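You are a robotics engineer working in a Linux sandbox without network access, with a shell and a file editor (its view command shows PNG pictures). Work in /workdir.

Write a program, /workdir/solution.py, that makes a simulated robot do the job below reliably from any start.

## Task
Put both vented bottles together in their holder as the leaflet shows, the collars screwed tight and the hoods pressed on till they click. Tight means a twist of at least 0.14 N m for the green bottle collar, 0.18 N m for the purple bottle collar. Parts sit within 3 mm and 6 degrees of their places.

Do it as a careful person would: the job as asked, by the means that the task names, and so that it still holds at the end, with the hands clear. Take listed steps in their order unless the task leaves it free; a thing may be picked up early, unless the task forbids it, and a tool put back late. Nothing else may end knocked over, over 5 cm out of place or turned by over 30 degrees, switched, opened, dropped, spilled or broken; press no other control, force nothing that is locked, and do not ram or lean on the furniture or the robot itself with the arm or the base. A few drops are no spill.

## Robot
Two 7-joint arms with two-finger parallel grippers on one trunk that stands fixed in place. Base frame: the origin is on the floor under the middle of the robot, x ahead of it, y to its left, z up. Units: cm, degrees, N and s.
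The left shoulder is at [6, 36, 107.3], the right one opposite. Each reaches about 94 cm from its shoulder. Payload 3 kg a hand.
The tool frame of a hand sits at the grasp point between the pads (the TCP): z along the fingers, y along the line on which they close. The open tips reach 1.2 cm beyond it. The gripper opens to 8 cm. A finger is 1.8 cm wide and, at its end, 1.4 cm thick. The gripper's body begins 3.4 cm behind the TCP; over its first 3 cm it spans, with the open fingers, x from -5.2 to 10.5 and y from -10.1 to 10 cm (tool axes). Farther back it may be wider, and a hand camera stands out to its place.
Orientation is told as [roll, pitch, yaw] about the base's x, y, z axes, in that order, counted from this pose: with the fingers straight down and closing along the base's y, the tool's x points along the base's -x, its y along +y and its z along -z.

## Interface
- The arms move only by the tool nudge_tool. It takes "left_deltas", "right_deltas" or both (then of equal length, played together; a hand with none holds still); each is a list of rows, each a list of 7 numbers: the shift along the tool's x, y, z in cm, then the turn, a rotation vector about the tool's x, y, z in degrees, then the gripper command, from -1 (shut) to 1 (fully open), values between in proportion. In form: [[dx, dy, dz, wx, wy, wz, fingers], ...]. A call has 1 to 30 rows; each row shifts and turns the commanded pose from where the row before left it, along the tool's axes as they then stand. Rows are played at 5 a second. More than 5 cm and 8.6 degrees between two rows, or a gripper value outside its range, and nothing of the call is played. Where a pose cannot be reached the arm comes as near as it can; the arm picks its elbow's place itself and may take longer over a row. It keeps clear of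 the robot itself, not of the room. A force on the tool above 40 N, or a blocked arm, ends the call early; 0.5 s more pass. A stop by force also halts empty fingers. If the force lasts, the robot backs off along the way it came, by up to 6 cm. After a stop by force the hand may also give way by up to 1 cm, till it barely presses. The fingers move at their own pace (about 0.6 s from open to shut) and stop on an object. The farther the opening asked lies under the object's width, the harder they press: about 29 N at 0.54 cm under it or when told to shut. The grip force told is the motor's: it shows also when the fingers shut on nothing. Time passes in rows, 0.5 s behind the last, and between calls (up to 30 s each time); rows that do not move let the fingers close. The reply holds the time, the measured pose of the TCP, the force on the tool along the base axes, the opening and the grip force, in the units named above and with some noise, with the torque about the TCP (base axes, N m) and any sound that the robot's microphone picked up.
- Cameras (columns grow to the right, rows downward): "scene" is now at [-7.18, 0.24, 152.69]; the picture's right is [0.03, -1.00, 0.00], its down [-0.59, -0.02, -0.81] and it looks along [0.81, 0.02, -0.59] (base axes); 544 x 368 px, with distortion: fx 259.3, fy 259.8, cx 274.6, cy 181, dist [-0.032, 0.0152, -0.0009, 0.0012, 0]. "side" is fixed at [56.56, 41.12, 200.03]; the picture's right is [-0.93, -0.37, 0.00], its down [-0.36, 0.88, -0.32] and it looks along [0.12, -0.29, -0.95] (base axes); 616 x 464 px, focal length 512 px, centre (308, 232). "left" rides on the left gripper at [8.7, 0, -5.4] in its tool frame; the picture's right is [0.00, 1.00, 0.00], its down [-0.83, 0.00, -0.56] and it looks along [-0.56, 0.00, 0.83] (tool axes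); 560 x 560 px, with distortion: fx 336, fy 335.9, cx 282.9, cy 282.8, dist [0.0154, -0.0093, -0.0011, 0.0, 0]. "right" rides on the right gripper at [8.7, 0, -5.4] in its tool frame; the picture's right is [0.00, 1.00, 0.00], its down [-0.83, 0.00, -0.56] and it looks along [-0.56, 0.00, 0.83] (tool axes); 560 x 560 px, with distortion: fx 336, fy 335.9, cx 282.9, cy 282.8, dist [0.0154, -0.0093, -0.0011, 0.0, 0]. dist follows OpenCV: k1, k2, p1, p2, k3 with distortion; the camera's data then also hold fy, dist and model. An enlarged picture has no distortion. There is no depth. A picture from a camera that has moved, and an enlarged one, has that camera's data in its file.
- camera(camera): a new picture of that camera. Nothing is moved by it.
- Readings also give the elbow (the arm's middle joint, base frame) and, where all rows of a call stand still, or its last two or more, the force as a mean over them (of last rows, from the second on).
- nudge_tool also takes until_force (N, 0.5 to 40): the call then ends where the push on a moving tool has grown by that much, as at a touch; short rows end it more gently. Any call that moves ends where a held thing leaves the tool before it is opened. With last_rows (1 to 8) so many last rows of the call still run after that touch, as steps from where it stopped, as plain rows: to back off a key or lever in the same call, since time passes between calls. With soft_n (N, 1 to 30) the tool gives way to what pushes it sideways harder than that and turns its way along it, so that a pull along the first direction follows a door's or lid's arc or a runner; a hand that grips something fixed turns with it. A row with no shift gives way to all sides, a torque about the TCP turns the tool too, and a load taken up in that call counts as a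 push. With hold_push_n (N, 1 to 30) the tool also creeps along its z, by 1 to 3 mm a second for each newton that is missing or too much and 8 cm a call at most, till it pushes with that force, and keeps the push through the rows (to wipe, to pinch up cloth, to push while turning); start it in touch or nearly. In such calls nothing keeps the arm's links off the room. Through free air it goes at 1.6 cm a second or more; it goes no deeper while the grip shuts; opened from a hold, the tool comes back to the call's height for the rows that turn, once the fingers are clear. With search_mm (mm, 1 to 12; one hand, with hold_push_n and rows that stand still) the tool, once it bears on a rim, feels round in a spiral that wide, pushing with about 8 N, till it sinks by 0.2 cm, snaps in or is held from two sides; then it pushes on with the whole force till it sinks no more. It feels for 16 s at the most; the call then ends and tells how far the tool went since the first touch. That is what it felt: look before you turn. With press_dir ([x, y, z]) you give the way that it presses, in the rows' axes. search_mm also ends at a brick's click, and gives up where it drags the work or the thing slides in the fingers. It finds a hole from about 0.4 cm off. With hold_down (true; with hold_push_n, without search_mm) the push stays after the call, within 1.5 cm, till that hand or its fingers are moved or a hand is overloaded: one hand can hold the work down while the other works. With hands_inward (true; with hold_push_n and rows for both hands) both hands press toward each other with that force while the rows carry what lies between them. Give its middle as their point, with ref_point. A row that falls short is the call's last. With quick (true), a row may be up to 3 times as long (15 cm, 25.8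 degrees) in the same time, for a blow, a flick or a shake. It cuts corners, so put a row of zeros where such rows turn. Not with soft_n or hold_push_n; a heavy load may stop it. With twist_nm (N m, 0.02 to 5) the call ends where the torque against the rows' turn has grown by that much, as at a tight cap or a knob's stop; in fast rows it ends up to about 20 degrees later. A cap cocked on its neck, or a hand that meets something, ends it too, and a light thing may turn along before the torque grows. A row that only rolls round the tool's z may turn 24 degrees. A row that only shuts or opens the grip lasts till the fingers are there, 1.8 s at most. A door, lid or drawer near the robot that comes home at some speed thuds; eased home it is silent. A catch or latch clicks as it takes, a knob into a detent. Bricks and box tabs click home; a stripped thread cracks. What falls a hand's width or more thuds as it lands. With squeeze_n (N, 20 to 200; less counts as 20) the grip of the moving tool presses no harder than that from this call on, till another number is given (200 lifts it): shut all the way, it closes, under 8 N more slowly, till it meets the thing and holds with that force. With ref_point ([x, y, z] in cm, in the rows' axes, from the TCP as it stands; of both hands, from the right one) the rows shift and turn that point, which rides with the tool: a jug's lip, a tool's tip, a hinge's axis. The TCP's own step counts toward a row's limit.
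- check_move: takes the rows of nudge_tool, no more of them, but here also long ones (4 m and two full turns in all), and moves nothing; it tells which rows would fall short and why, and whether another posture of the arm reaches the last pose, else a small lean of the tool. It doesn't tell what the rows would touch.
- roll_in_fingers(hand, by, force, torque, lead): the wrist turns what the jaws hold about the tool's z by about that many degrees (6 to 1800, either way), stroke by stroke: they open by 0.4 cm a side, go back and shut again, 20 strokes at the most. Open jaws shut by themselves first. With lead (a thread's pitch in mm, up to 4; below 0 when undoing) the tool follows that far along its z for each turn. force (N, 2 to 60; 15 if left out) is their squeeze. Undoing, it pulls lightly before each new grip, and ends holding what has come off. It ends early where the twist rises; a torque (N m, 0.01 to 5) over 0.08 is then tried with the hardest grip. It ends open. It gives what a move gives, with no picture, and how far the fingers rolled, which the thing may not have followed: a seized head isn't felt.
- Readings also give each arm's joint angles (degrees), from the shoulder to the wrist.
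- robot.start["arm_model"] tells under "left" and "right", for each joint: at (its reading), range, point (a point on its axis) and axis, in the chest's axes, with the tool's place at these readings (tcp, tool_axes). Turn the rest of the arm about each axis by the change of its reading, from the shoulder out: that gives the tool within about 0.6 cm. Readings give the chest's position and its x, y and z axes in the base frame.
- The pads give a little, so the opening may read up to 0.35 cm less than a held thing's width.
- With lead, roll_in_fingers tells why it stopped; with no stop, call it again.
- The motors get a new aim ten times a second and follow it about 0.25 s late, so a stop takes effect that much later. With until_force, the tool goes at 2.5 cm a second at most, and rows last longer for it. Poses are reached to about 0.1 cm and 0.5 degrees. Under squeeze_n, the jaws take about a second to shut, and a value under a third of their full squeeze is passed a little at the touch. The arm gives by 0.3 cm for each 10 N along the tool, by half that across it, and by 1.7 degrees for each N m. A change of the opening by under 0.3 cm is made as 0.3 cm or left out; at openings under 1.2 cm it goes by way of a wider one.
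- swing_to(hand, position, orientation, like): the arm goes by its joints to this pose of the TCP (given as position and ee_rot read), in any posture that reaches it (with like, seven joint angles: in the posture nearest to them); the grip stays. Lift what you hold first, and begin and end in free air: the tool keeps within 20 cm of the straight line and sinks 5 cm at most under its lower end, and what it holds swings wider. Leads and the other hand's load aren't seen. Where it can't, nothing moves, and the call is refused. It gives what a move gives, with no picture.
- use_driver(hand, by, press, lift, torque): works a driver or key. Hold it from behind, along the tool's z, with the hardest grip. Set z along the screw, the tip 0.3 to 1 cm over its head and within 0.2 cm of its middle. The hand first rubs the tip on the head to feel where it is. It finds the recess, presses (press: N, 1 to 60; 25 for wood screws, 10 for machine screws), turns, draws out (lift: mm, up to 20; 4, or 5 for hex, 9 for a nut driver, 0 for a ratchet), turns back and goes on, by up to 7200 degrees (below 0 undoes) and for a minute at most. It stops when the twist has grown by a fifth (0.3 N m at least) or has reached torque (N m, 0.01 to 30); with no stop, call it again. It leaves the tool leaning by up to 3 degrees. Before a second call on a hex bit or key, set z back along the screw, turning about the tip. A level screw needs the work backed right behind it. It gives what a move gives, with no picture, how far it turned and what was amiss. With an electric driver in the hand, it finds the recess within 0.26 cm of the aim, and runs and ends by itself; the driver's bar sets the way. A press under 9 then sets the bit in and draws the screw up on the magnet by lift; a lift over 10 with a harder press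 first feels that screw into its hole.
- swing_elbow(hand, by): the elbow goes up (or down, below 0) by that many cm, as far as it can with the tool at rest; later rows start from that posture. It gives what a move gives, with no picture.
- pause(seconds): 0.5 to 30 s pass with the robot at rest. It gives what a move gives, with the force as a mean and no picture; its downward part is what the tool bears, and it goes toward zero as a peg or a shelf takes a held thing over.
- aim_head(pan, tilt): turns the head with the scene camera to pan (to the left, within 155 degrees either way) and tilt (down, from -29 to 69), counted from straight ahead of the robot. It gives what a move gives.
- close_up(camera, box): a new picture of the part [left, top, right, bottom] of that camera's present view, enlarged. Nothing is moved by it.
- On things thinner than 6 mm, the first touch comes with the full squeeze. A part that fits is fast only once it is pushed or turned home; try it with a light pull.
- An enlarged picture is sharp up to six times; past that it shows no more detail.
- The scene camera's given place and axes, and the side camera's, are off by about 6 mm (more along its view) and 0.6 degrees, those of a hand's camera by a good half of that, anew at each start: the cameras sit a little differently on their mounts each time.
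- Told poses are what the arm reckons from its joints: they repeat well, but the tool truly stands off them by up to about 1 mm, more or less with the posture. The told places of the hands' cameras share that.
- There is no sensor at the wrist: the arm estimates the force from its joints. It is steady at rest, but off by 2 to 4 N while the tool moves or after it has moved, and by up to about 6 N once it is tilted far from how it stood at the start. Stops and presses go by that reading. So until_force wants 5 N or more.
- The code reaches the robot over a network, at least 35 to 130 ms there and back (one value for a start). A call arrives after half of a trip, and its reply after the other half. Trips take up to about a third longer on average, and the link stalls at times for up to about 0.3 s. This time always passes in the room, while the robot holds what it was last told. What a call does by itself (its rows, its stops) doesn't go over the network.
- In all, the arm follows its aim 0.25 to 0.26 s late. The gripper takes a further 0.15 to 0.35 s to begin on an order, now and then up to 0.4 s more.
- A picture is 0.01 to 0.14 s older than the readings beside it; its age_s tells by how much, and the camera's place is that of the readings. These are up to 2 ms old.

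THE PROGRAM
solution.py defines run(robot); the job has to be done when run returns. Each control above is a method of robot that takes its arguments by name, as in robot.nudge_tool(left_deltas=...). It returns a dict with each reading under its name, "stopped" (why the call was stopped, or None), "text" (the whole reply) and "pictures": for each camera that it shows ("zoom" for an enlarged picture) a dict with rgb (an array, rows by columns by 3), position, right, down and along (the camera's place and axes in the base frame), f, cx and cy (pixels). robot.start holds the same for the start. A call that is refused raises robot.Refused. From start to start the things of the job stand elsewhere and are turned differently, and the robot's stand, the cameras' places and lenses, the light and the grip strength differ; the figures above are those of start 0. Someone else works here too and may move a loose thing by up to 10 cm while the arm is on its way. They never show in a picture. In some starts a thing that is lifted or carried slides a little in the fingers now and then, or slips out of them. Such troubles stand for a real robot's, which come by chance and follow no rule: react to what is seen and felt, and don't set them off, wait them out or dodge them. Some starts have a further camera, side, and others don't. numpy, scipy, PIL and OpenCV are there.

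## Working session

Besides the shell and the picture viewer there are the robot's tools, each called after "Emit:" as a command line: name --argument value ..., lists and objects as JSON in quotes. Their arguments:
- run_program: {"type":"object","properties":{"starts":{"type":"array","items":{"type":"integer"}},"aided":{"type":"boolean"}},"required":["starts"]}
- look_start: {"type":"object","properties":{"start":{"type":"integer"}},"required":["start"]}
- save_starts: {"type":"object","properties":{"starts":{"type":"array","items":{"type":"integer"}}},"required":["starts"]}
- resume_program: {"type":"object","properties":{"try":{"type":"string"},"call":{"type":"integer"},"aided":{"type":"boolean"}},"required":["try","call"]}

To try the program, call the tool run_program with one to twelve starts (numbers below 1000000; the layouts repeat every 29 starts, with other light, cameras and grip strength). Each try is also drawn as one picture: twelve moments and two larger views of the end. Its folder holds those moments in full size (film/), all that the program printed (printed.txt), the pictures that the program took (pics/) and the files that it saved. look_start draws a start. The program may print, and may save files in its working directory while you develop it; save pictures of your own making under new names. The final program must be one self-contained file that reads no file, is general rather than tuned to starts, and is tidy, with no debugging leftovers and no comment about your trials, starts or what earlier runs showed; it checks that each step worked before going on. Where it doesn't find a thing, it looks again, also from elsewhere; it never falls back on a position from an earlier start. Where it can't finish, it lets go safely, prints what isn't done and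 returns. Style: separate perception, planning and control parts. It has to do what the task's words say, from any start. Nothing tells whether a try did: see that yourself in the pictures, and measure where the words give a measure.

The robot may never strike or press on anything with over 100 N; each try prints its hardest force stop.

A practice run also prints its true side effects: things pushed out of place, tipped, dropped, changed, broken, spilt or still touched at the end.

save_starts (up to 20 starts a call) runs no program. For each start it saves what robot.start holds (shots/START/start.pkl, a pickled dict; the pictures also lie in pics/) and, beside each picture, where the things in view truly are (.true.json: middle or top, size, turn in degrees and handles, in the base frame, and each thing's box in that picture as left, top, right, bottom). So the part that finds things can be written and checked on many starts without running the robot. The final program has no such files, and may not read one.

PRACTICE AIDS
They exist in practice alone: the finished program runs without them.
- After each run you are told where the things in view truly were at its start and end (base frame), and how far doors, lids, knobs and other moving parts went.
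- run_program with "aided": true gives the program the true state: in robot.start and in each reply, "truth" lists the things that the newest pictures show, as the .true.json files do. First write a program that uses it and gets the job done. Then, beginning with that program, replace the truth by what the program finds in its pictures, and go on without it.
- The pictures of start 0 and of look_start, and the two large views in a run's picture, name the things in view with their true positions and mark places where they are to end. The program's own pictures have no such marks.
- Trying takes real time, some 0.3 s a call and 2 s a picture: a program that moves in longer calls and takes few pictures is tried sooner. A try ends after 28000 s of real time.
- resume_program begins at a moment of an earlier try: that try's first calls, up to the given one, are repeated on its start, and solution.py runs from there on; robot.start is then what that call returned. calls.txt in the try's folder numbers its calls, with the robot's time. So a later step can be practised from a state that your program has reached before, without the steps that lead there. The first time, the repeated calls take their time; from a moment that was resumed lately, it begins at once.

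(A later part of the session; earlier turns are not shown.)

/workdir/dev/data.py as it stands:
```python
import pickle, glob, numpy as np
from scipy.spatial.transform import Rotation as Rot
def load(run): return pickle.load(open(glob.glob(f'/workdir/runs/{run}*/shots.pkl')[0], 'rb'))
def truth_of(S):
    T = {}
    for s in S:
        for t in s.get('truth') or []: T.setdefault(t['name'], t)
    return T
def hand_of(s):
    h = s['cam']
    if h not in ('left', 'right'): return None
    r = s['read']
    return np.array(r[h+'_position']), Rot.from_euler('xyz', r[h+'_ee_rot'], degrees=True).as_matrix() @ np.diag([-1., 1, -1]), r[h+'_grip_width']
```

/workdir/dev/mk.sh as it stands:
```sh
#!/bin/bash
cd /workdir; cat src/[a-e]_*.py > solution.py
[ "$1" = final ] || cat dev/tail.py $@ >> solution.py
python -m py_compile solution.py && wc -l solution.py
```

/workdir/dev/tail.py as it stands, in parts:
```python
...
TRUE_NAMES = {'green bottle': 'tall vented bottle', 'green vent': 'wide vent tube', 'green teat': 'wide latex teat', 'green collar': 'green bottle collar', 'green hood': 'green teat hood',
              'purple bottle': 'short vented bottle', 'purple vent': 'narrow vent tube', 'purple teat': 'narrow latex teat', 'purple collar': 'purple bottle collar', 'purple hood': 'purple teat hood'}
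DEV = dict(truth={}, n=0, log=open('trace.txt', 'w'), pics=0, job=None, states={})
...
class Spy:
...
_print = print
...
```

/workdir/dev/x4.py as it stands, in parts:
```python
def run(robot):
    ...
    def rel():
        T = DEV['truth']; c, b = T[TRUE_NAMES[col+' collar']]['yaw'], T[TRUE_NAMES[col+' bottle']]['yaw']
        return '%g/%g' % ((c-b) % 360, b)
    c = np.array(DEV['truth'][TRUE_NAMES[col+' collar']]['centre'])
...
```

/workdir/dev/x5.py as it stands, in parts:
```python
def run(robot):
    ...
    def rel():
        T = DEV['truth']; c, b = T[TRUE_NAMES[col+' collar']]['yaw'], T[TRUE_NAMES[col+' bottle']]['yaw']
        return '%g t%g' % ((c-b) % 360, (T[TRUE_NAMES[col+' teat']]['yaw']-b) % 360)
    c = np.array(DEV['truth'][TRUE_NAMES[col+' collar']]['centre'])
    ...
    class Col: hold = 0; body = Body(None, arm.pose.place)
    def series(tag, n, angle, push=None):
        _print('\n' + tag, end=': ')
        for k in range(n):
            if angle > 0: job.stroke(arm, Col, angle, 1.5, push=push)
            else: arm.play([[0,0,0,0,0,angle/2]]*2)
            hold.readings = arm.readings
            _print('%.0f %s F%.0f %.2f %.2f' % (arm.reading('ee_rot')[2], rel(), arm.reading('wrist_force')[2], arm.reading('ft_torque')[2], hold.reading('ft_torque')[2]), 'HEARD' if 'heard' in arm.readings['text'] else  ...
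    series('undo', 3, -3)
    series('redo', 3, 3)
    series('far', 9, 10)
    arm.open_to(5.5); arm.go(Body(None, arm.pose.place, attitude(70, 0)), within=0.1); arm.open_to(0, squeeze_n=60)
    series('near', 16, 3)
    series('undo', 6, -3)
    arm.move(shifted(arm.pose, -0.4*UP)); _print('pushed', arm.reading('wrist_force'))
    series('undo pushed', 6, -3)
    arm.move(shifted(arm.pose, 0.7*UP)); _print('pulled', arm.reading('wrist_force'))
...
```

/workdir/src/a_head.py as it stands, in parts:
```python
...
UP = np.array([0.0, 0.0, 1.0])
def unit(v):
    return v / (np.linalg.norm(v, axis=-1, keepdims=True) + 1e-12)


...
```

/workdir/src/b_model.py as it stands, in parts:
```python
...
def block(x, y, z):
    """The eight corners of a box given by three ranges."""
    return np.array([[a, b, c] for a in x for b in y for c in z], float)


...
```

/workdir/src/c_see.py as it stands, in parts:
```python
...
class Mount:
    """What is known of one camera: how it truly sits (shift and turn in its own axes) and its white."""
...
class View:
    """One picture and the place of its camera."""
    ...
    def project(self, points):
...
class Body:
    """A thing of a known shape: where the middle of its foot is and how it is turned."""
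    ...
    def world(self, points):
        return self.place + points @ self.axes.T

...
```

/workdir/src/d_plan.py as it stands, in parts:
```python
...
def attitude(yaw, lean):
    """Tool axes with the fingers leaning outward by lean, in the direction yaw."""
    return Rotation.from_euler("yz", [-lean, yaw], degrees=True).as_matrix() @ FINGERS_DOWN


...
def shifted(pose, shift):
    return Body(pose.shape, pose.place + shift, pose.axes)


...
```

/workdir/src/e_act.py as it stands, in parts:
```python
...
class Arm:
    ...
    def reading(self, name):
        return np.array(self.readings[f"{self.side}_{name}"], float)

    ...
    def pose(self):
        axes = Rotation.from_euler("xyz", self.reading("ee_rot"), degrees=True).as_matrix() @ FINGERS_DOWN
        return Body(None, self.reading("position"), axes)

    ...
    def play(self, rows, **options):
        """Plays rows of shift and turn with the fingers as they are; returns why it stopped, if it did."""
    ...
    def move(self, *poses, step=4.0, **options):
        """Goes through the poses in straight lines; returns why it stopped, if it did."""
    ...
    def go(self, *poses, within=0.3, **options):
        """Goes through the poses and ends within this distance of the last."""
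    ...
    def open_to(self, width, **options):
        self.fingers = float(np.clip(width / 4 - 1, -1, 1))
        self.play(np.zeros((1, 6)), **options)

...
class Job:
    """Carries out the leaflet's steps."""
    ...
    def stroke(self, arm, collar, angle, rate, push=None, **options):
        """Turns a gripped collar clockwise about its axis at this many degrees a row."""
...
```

```bash
cd /workdir; python - <<'E'
s=open('dev/x4.py').read()
i=s.index("    series('undo'")
s=s[:i]+'''    job.stroke(arm, Col, 0, 1, push=8); job.stroke(arm, Col, 0, 1, push=8)
    series('undo pushed', 12, -1)
    series('undo pushed', 6, -3)
    arm.move(shifted(arm.pose, 0.6*UP)); _print('pulled', arm.reading('wrist_force'))
    series('undo pulled', 6, -3)
'''
s=s.replace("return '%g/%g' % ((c-b) % 360, b)","return '%g t%g' % ((c-b) % 360, (T[TRUE_NAMES[col+' teat']]['yaw']-b) % 360)")
open('dev/x5.py','w').write(s)
E
dev/mk.sh dev/x5.py
```

```text
1547 solution.py
```

Emit:
resume_program --try "022_start5" --call 242 --aided true

```text
start 5: the program ran to its end; ended at 391 s after 39 calls; force stops 0; side effects: feed short is still touched; feed short collar is still touched; picture: runs/034_start5/film.png
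truly, at the start (base frame, cm): twin bottle holder middle [74.4, 2.9, 92.8], turned -92.0 degrees; tall vented bottle middle [75.6, 28.3, 98.1], turned -93.0 degrees; wide vent tube middle [76.5, 36.3, 98.1], turned 177.0 degrees; wide latex teat middle [67.7, 20.7, 93.4], turned 177.0 degrees; short vented bottle middle [79.2, -21.9, 96.6], turned -79.0 degrees; narrow vent tube middle [81.2, -29.6, 96.6], turned -169.0 degrees; narrow latex teat middle [70.4, -15.4, 93.4], turned -169.0 degrees; green bottle collar middle [75.2, 19.8, 92.5], turned 177.0 degrees; green teat hood middle [67.6, 28.7, 93.6], turned 177.0 degrees; purple bottle collar middle [77.6, -13.5, 92.5], turned -169.0 degrees; purple teat hood middle [71.4, -23.4, 93.6], turned -169.0 degrees; tall bottle rack middle [71.6, 28.0, 96.2], turned -93.0 degrees; short bottle rack middle [75.2, -22.1, 94.7], turned -79.0 degrees; bottle leaflet middle [91.5, 38.5, 104.3], turned -90.0 degrees
truly, at the end (base frame, cm): twin bottle holder middle [74.5, 2.8, 92.8], turned -92.0 degrees; tall vented bottle middle [74.6, 7.9, 98.5], turned -72.0 degrees; wide vent tube middle [74.7, 7.9, 101.0], turned 158.0 degrees; wide latex teat middle [74.7, 7.9, 107.5], turned 144.0 degrees; short vented bottle middle [57.9, -4.0, 115.8], turned -137.0 degrees; narrow vent tube middle [57.9, -4.1, 118.2], turned 169.0 degrees; narrow latex teat middle [58.1, -4.1, 123.3], turned 177.0 degrees; green bottle collar middle [75.2, 19.8, 92.5], turned 177.0 degrees; green teat hood middle [67.6, 28.7, 93.6], turned 177.0 degrees; purple bottle collar middle [58.0, -4.1, 121.0], turned -5.0 degrees; purple teat hood middle [71.4, -23.4, 93.6], turned -169.0 degrees; short bottle rack middle [75.2, -22.1, 94.7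], turned -79.0 degrees; tall bottle rack middle [71.6, 28.0, 96.2], turned -93.0 degrees; puree pot middle [93.0, 5.0, 93.5], turned -90.0 degrees; coffee bean dish middle [94.0, -18.0, 93.3], turned -90.0 degrees
   TRUTH 5 short vented bottle [74.4, -2.5, 97.1] -> [57.9, -4.1, 115.7] tilt 1 yaw -138->-137
   TRUTH 5 narrow vent tube [74.4, -2.6, 99.5] -> [57.9, -4.1, 118.2] tilt 1 yaw 168->168
   TRUTH 5 narrow latex teat [74.5, -2.6, 104.5] -> [58.0, -4.1, 123.2] tilt 1 yaw 173->174
   TRUTH 5 purple bottle collar [74.5, -2.5, 102.3] -> [58.0, -4.1, 120.9] tilt 1 yaw -54->-53
[ 57.9  -4.1 115.7] 84 t311
hold 4.46 30.6

undo pushed: 71 84 t311 F6 -0.23 0.08 | 71 85 t312 F5 -0.28 0.34 | 72 86 t312 F5 -0.26 0.18 | 74 87 t312 F7 -0.11 0.02 | 75 89 t312 F6 -0.10 -0.13 | 76 89 t312 F6 -0.21 0.01 | 77 90 t313 F6 -0.29 0.07 | 78 91 t313 F6 -0.25 0.04 | 79 92 t313 F5 -0.21 0.04 | 80 93 t313 F7 -0.19 0.03 | 81 94 t313 F7 -0.22 0.04 | 82 95 t313 F6 -0.24 -0.01 | 
undo pushed: 85 98 t313 F6 -0.12 -0.05 | 88 102 t313 F6 -0.13 -0.08 | 91 104 t313 F5 -0.10 -0.02 | 94 107 t314 F6 -0.14 -0.01 | 97 110 t314 F5 -0.16 -0.01 | 100 113 t314 F6 -0.13 0.06 | pulled [-1.8 -1.9 -3.2]

undo pulled: 103 116 t314 F-3 -0.21 0.13 | 106 120 t314 F-5 -0.13 0.00 | 109 122 t314 F-5 -0.10 0.07 | 112 126 t314 F-5 -0.10 0.03 | 115 129 t314 F-4 -0.13 0.07 | 118 132 t314 F-5 -0.12 0.09 |
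```

```bash
cd /workdir; cat > dev/x10.py <<'E'

def run(robot):
    robot = Spy(robot); side = 'right'; col = 'purple'
    class A(Arm):
        def __init__(s): s.robot, s.side, s.readings, s.fingers, s.load = robot, side, robot.start, 0.4, None
    arm = A(); robot.camera(camera=side); arm.readings = robot.nudge_tool(right_deltas=[[0]*6+[0.4]])
    job = Job.__new__(Job)
    def rel():
        T = DEV['truth']; c, b, h = T[TRUE_NAMES[col+' collar']], T[TRUE_NAMES[col+' bottle']], T['twin bottle holder']
        return 'r%g b%g t%g h%s %g' % ((c['yaw']-b['yaw']) % 360, b['yaw'], b['tilt'], h['centre'][:2], h['yaw'])
    c = np.array(DEV['truth'][TRUE_NAMES[col+' collar']]['centre'])
    class Col: hold = 0; body = Body(None, c)
    arm.go(Body(None, [c[0], c[1], 103.1], attitude(100, 15)), within=0.1)
    arm.open_to(0, squeeze_n=60)
    for k in range(3): job.stroke(arm, Col, 0, 1, push=15)
    for k in range(9):
        if k:
            arm.play([[*(np.array([0, 0.2, 0]) @ arm.pose.axes), 0, 0, 0]]); Col.body = Body(None, Col.body.place + [0, 0.2, 0])
        out = []
        for j in range(2):
            job.stroke(arm, Col, 4, 2); out.append(arm.reading('ft_torque')[2])
        _print(k, '%.0f' % arm.reading('ee_rot')[2], arm.pose.place, arm.reading('wrist_force'), np.array(out), rel())
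E
dev/mk.sh dev/x10.py
```

```text
1535 solution.py
```

Emit:
resume_program --try "022_start5" --call 242 --aided true

```text
start 5: the program ran to its end; ended at 379 s after 33 calls; force stops 0; side effects: feed short collar is still touched; picture: runs/035_start5/film.png
truly, at the start (base frame, cm): twin bottle holder middle [74.4, 2.9, 92.8], turned -92.0 degrees; tall vented bottle middle [75.6, 28.3, 98.1], turned -93.0 degrees; wide vent tube middle [76.5, 36.3, 98.1], turned 177.0 degrees; wide latex teat middle [67.7, 20.7, 93.4], turned 177.0 degrees; short vented bottle middle [79.2, -21.9, 96.6], turned -79.0 degrees; narrow vent tube middle [81.2, -29.6, 96.6], turned -169.0 degrees; narrow latex teat middle [70.4, -15.4, 93.4], turned -169.0 degrees; green bottle collar middle [75.2, 19.8, 92.5], turned 177.0 degrees; green teat hood middle [67.6, 28.7, 93.6], turned 177.0 degrees; purple bottle collar middle [77.6, -13.5, 92.5], turned -169.0 degrees; purple teat hood middle [71.4, -23.4, 93.6], turned -169.0 degrees; tall bottle rack middle [71.6, 28.0, 96.2], turned -93.0 degrees; short bottle rack middle [75.2, -22.1, 94.7], turned -79.0 degrees; bottle leaflet middle [91.5, 38.5, 104.3], turned -90.0 degrees
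truly, at the end (base frame, cm): twin bottle holder middle [74.0, 3.4, 92.8], turned -96.0 degrees; tall vented bottle middle [74.5, 8.5, 98.5], turned -76.0 degrees; wide vent tube middle [74.6, 8.4, 101.0], turned 154.0 degrees; wide latex teat middle [74.6, 8.4, 107.5], turned 139.0 degrees; short vented bottle middle [73.8, -1.5, 97.2], turned 168.0 degrees; narrow vent tube middle [73.9, -1.3, 99.6], turned 113.0 degrees; narrow latex teat middle [74.4, -0.9, 104.6], turned 118.0 degrees; green bottle collar middle [75.2, 19.8, 92.5], turned 177.0 degrees; green teat hood middle [67.6, 28.7, 93.6], turned 177.0 degrees; purple bottle collar middle [74.3, -1.1, 102.3], turned -118.0 degrees; purple teat hood middle [71.4, -23.4, 93.6], turned -169.0 degrees; puree pot middle [93.0, 5.0, 93.5], turned -90.0 degrees; short bottle rack middle [75.2, -22.1, 94.7], turned -79.0 degrees; coffee bean dish middle [94.0, -18.0, 93.3], turned -90.0 degrees; tall bottle rack middle [71.6, 28.0, 96.2], turned -93.0 degrees; water jug middle [105.0, -5.0, 97.0], turned 0.0 degrees
0 92 [ 74.51  -2.33 102.98] [-2.8 -0.9 11.5] [-0.02 -0.08] r83 b-143 t0 h[74.5, 2.8] -92
1 84 [ 74.53  -2.2  102.93] [-1.6  0.5 11.9] [-0.01  0.03] r81 b-148 t0 h[74.5, 2.8] -92
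2 76 [ 74.52  -2.09 102.89] [-2.8 -1.3 11.1] [ 0.02 -0.08] r80 b-153 t1 h[74.6, 2.8] -92
3 68 [ 74.53  -1.96 102.91] [-1.7 -4.4  9.6] [0.13 0.04] r78 b-159 t2 h[74.6, 2.8] -92
4 60 [ 74.53  -1.74 102.94] [ 0.3 -4.2 13.1] [0.13 0.19] r77 b-165 t3 h[74.5, 2.9] -92
5 52 [ 74.55  -1.58 102.95] [-2.3 -4.3 16.4] [0.21 0.32] r77 b-172 t4 h[74.4, 2.9] -93
6 44 [ 74.57  -1.44 102.95] [-2.4 -3.8 11.6] [0.02 0.  ] r75 b-178 t5 h[74.3, 3.0] -93
7 36 [ 74.47  -1.24 102.98] [-0.1 -4.6 10.9] [0.1  0.27] r74 b175 t6 h[74.2, 3.1] -95
8 29 [ 74.41  -1.03 102.98] [-0.9 -4.9 14.6] [0.27 0.26] r74 b168 t7 h[74.0, 3.4] -96
```

```bash
cd /workdir; cat > dev/x11.py <<'E'

def run(robot):
    robot = Spy(robot); col = 'purple'
    class A(Arm):
        def __init__(s, side): s.robot, s.side, s.readings, s.fingers, s.load = robot, side, robot.start, 0.4, None
    arm, hold = A('right'), A('left'); robot.camera(camera='right'); hold.readings = arm.readings = robot.nudge_tool(right_deltas=[[0]*6+[0.4]])
    job = Job.__new__(Job)
    def rel():
        T = DEV['truth']; c, b = T[TRUE_NAMES[col+' collar']]['yaw'], T[TRUE_NAMES[col+' bottle']]['yaw']
        return '%g/%g' % ((c-b) % 360, b)
    def shot(name):
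        r = robot.close_up(camera='scene', box=[200, 60, 360, 220]); cv2.imwrite(name+'.png', np.asarray(r['pictures']['zoom']['rgb'])[:, :, ::-1])
    c = np.array(DEV['truth'][TRUE_NAMES[col+' collar']]['centre'])
    arm.go(Body(None, [c[0], c[1], 103.4], attitude(30, 0)), within=0.1)
    hold.fingers = 0.6; ax = attitude(-8, 62); fw = unit(ax[:, 2]*[1, 1, 0]); g = np.array([c[0], c[1], 98.0]) - 0.9*fw
    hold.go(Body(None, g - 22*fw + [0, 12, 14], ax), Body(None, g - 14*fw + [0, 0, 2], ax))
    for d in (10, 6, 4, 3, 2, 1, 0):
        try: st = hold.move(Body(None, g - d*fw, ax), step=1, until_force=8)
        except Trouble as t: st = t
        _print(d, st, hold.pose.place - (g - d*fw), hold.reading('wrist_force'), hold.reading('joint angles'), hold.reading('elbow'), [l[:200] for l in hold.readings['text'].split('\n') if l and not l.startswith(('left_', 'right_', 'time_s', 'chest', 'head', 'left joints', 'right joints', 'stopped', 'stops so far'))])
    shot('a')
    r = robot.camera(camera='left'); r = robot.camera(camera='right')
    try: r = robot.close_up(camera='side', box=[200, 100, 440, 340]); cv2.imwrite('b.png', np.asarray(r['pictures']['zoom']['rgb'])[:, :, ::-1])
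    except Exception as e: _print(e)
    hold.open_to(0, squeeze_n=60); _print('hold', hold.opening, hold.reading('gripper_force'))
    for sgn in (1, -1):
        r = robot.check_move(right_deltas=[[0, 0, 0, 0, 0, 5*sgn, 0.4]]*20); _print(sgn, r['text'][:900])
E
dev/mk.sh dev/x11.py
```

```text
1540 solution.py
```

Emit:
resume_program --try "022_start5" --call 221 --aided true

```text
start 5: the program ran to its end; ended at 337 s after 18 calls; force stops 0; side effects: feed short is still touched; feed tall is still touched; picture: runs/036_start5/film.png
truly, at the start (base frame, cm): twin bottle holder middle [74.4, 2.9, 92.8], turned -92.0 degrees; tall vented bottle middle [75.6, 28.3, 98.1], turned -93.0 degrees; wide vent tube middle [76.5, 36.3, 98.1], turned 177.0 degrees; wide latex teat middle [67.7, 20.7, 93.4], turned 177.0 degrees; short vented bottle middle [79.2, -21.9, 96.6], turned -79.0 degrees; narrow vent tube middle [81.2, -29.6, 96.6], turned -169.0 degrees; narrow latex teat middle [70.4, -15.4, 93.4], turned -169.0 degrees; green bottle collar middle [75.2, 19.8, 92.5], turned 177.0 degrees; green teat hood middle [67.6, 28.7, 93.6], turned 177.0 degrees; purple bottle collar middle [77.6, -13.5, 92.5], turned -169.0 degrees; purple teat hood middle [71.4, -23.4, 93.6], turned -169.0 degrees; tall bottle rack middle [71.6, 28.0, 96.2], turned -93.0 degrees; short bottle rack middle [75.2, -22.1, 94.7], turned -79.0 degrees; bottle leaflet middle [91.5, 38.5, 104.3], turned -90.0 degrees
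truly, at the end (base frame, cm): twin bottle holder middle [74.5, 2.8, 92.8], turned -92.0 degrees; tall vented bottle middle [74.8, 8.0, 98.6], turned -72.0 degrees; wide latex teat middle [75.1, 8.0, 107.6], turned 144.0 degrees; short vented bottle middle [74.3, -2.5, 97.1], turned -61.0 degrees; narrow vent tube middle [74.3, -2.6, 99.5], turned -122.0 degrees; narrow latex teat middle [74.2, -2.6, 104.5], turned -117.0 degrees; green bottle collar middle [75.2, 19.8, 92.5], turned 177.0 degrees; green teat hood middle [67.6, 28.7, 93.6], turned 177.0 degrees; purple bottle collar middle [74.3, -2.6, 102.3], turned 141.0 degrees; purple teat hood middle [71.4, -23.4, 93.6], turned -169.0 degrees; short bottle rack middle [75.2, -22.1, 94.7], turned -79.0 degrees; puree pot middle [93.0, 5.0, 93.5], turned -90.0 degrees; coffee bean dish middle [94.0, -18.0, 93.3], turned -90.0 degrees; tall bottle rack middle [71.6, 28.0, 96.2], turned -93.0 degrees; water jug middle [105.0, -5.0, 97.0], turned 0.0 degrees; dark coffee pod middle [91.0, -34.0, 92.3], turned -90.0 degrees
10 None [ 0.05 -0.06 -0.01] [-3.6 -0.7  0.6] [-90.1 -45.1 126.  124.   27.2 -21.9  23.3] [ 12.69  10.22 126.18] []
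6 None [ 0.   -0.03 -0.07] [-1.3 -2.7  1. ] [-96.9 -47.6 128.6 116.7  24.3 -19.6  24.4] [ 15.6   10.19 124.81] []
4 None [ 0.   -0.03  0.01] [-1.2  0.7  0.7] [-100.1  -48.9  129.7  112.8   23.   -18.1   24.8] [ 17.01  10.28 124.11] []
3 None [0.   0.02 0.05] [-0.5 -0.3  0.1] [-101.6  -50.   130.1  110.7   22.6  -17.9   25.1] [ 17.71  10.21 123.49] []
2 None [ 0.   -0.02  0.01] [-1.7  1.5 -2.2] [-103.1  -50.8  130.6  108.6   22.   -17.1   25.3] [ 18.41  10.3  123.1 ] []
1 None [-0.04  0.08 -0.03] [-2.8 -0.3 -0.7] [-105.1  -51.   131.6  106.6   21.2  -16.1   25.4] [ 19.2  10.5 122.9] []
0 None [ 0.03 -0.09 -0.01] [-1.9 -0.4  0.8] [-105.9  -52.6  131.3  103.9   21.4  -14.4   26. ] [ 19.79  10.4  122.19] []
hold 4.25 30.5
1 every row is in reach
-1 every row is in reach
```

```bash
cd /workdir; ls runs/036_start5 runs/036_start5/pics runs/036_start5/film | tail -40; python - <<'E'
import cv2,glob,numpy as np
d='runs/036_start5/'
ims=[cv2.imread(f) for f in sorted(glob.glob(d+'pics/*.png'))[-4:]]
ims=[cv2.resize(i,(int(i.shape[1]*520/i.shape[0]),520)) for i in ims]
w=max(i.shape[1] for i in ims); ims=[np.pad(i,((0,0),(0,w-i.shape[1]),(0,0))) for i in ims]
cv2.imwrite('dev/out/s.png',np.vstack([np.hstack(ims[:2]),np.hstack(ims[2:])]))
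E
```

```text
runs/036_start5:
a.png
b.png
calls.txt
film
film.png
pics
printed.txt
solution.py
trace.txt

runs/036_start5/film:
00_318s.png
01_318s.png
02_318s.png
03_337s.png
04_337s.png
05_337s.png
06_337s.png
07_337s.png
08_337s.png
09_337s.png
10_337s.png
11_337s.png

runs/036_start5/pics:
255_right.json
255_right.png
256_right.json
256_right.png
267_zoom.json
267_zoom.png
268_left.json
268_left.png
269_right.json
269_right.png
270_zoom.json
270_zoom.png
```

View /workdir/dev/out/s.png

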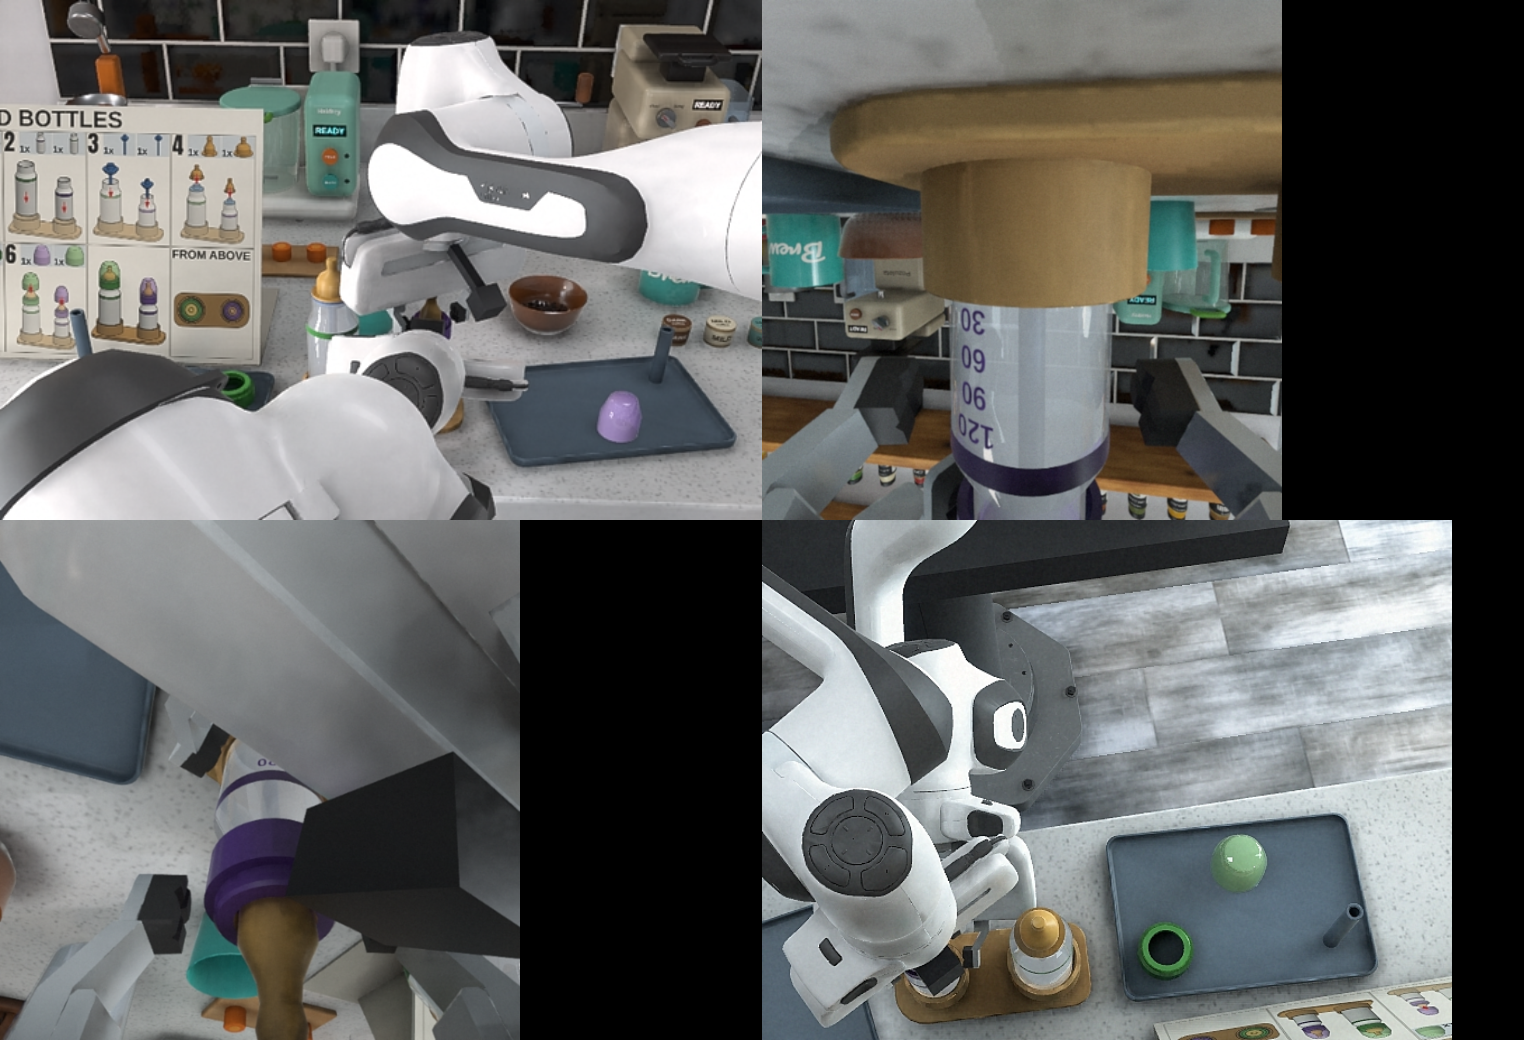

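View /workdir/runs/036_start5/film.png

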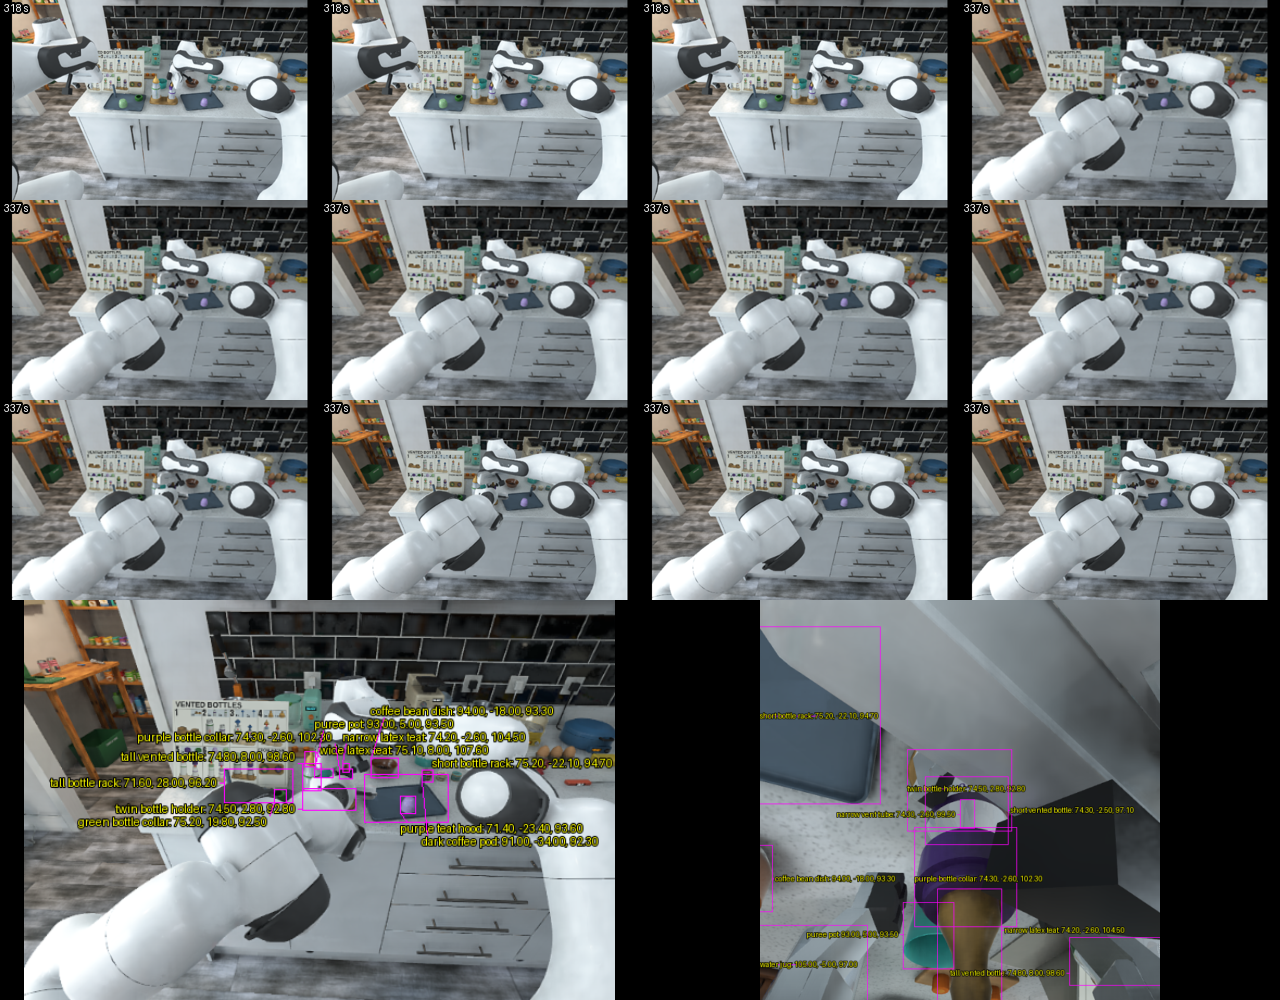

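```bash
cd /workdir; tail -22 runs/036_start5/trace.txt | cut -c1-130 | sed -n '3p;13,14p'; cat > dev/t12.py <<'E'
exec(open('/workdir/dev/lib.py').read())
import json
d='/workdir/runs/036_start5/pics/'
L=Body(None,[73.44,-2.55,97.99],attitude(-8,62)); R=Body(None,[74.3,-2.5,103.4],attitude(30,0))
boxes=[((-1.9,1.9),(-10.1,10.1),(-4.4,-3.4)),((-3.2,3.2),(-10.2,10.2),(-9.0,-5.5)),((-5.2,-3.0),(-1.5,1.5),(-8.2,-4.6)),((3.0,9.6),(-1.4,1.4),(-7.5,-4.8)),((9.6,10.7),(-1.4,1.4),(-7.5,-6.6))]
ims=[]
for n,k in (('269_right',1.6),('267_zoom',1.3),('270_zoom',1.3)):
    j=json.load(open(d+n+'.json')); j=j.get('camera',j) if isinstance(j.get('camera'),dict) else j
    j['rgb']=cv2.imread(d+n+'.png')[:,:,::-1].copy(); v=View(j,Mount(j)); im=cv2.resize(v.rgb,None,fx=k,fy=k)
    for P,col in ((L,(255,0,0)),(R,(0,200,255))):
        if P is R and 'right' in n: continue
        for b in boxes:
            c=block(*b)
            for a in range(8):
                for e in range(a):
                    if np.sum(c[a]!=c[e])==1:
                        w=P.world(np.linspace(c[a],c[e],30)); ok=(w-v.place)@v.axes[:,2]>1
                        px=v.project(w[ok])*k
                        if len(px)>1: cv2.polylines(im,[px.astype(np.int32)],False,col,1)
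    ims.append(im)
h=max(i.shape[0] for i in ims); cv2.imwrite('/workdir/dev/out/s.png',np.hstack([np.pad(i,((0,h-i.shape[0]),(0,0),(0,0))) for i in ims[:2]])[:,:,::-1])
E
python dev/t12.py
```

```text
3 r 9  [74.27, -2.56, 103.39] [ 0. -0. 30.] F [-0.3, 0.0, -1.6] Tz -0.02 w 5.51 0.0 
13 camera {'camera': 'left'}
14 camera {'camera': 'right'}
```

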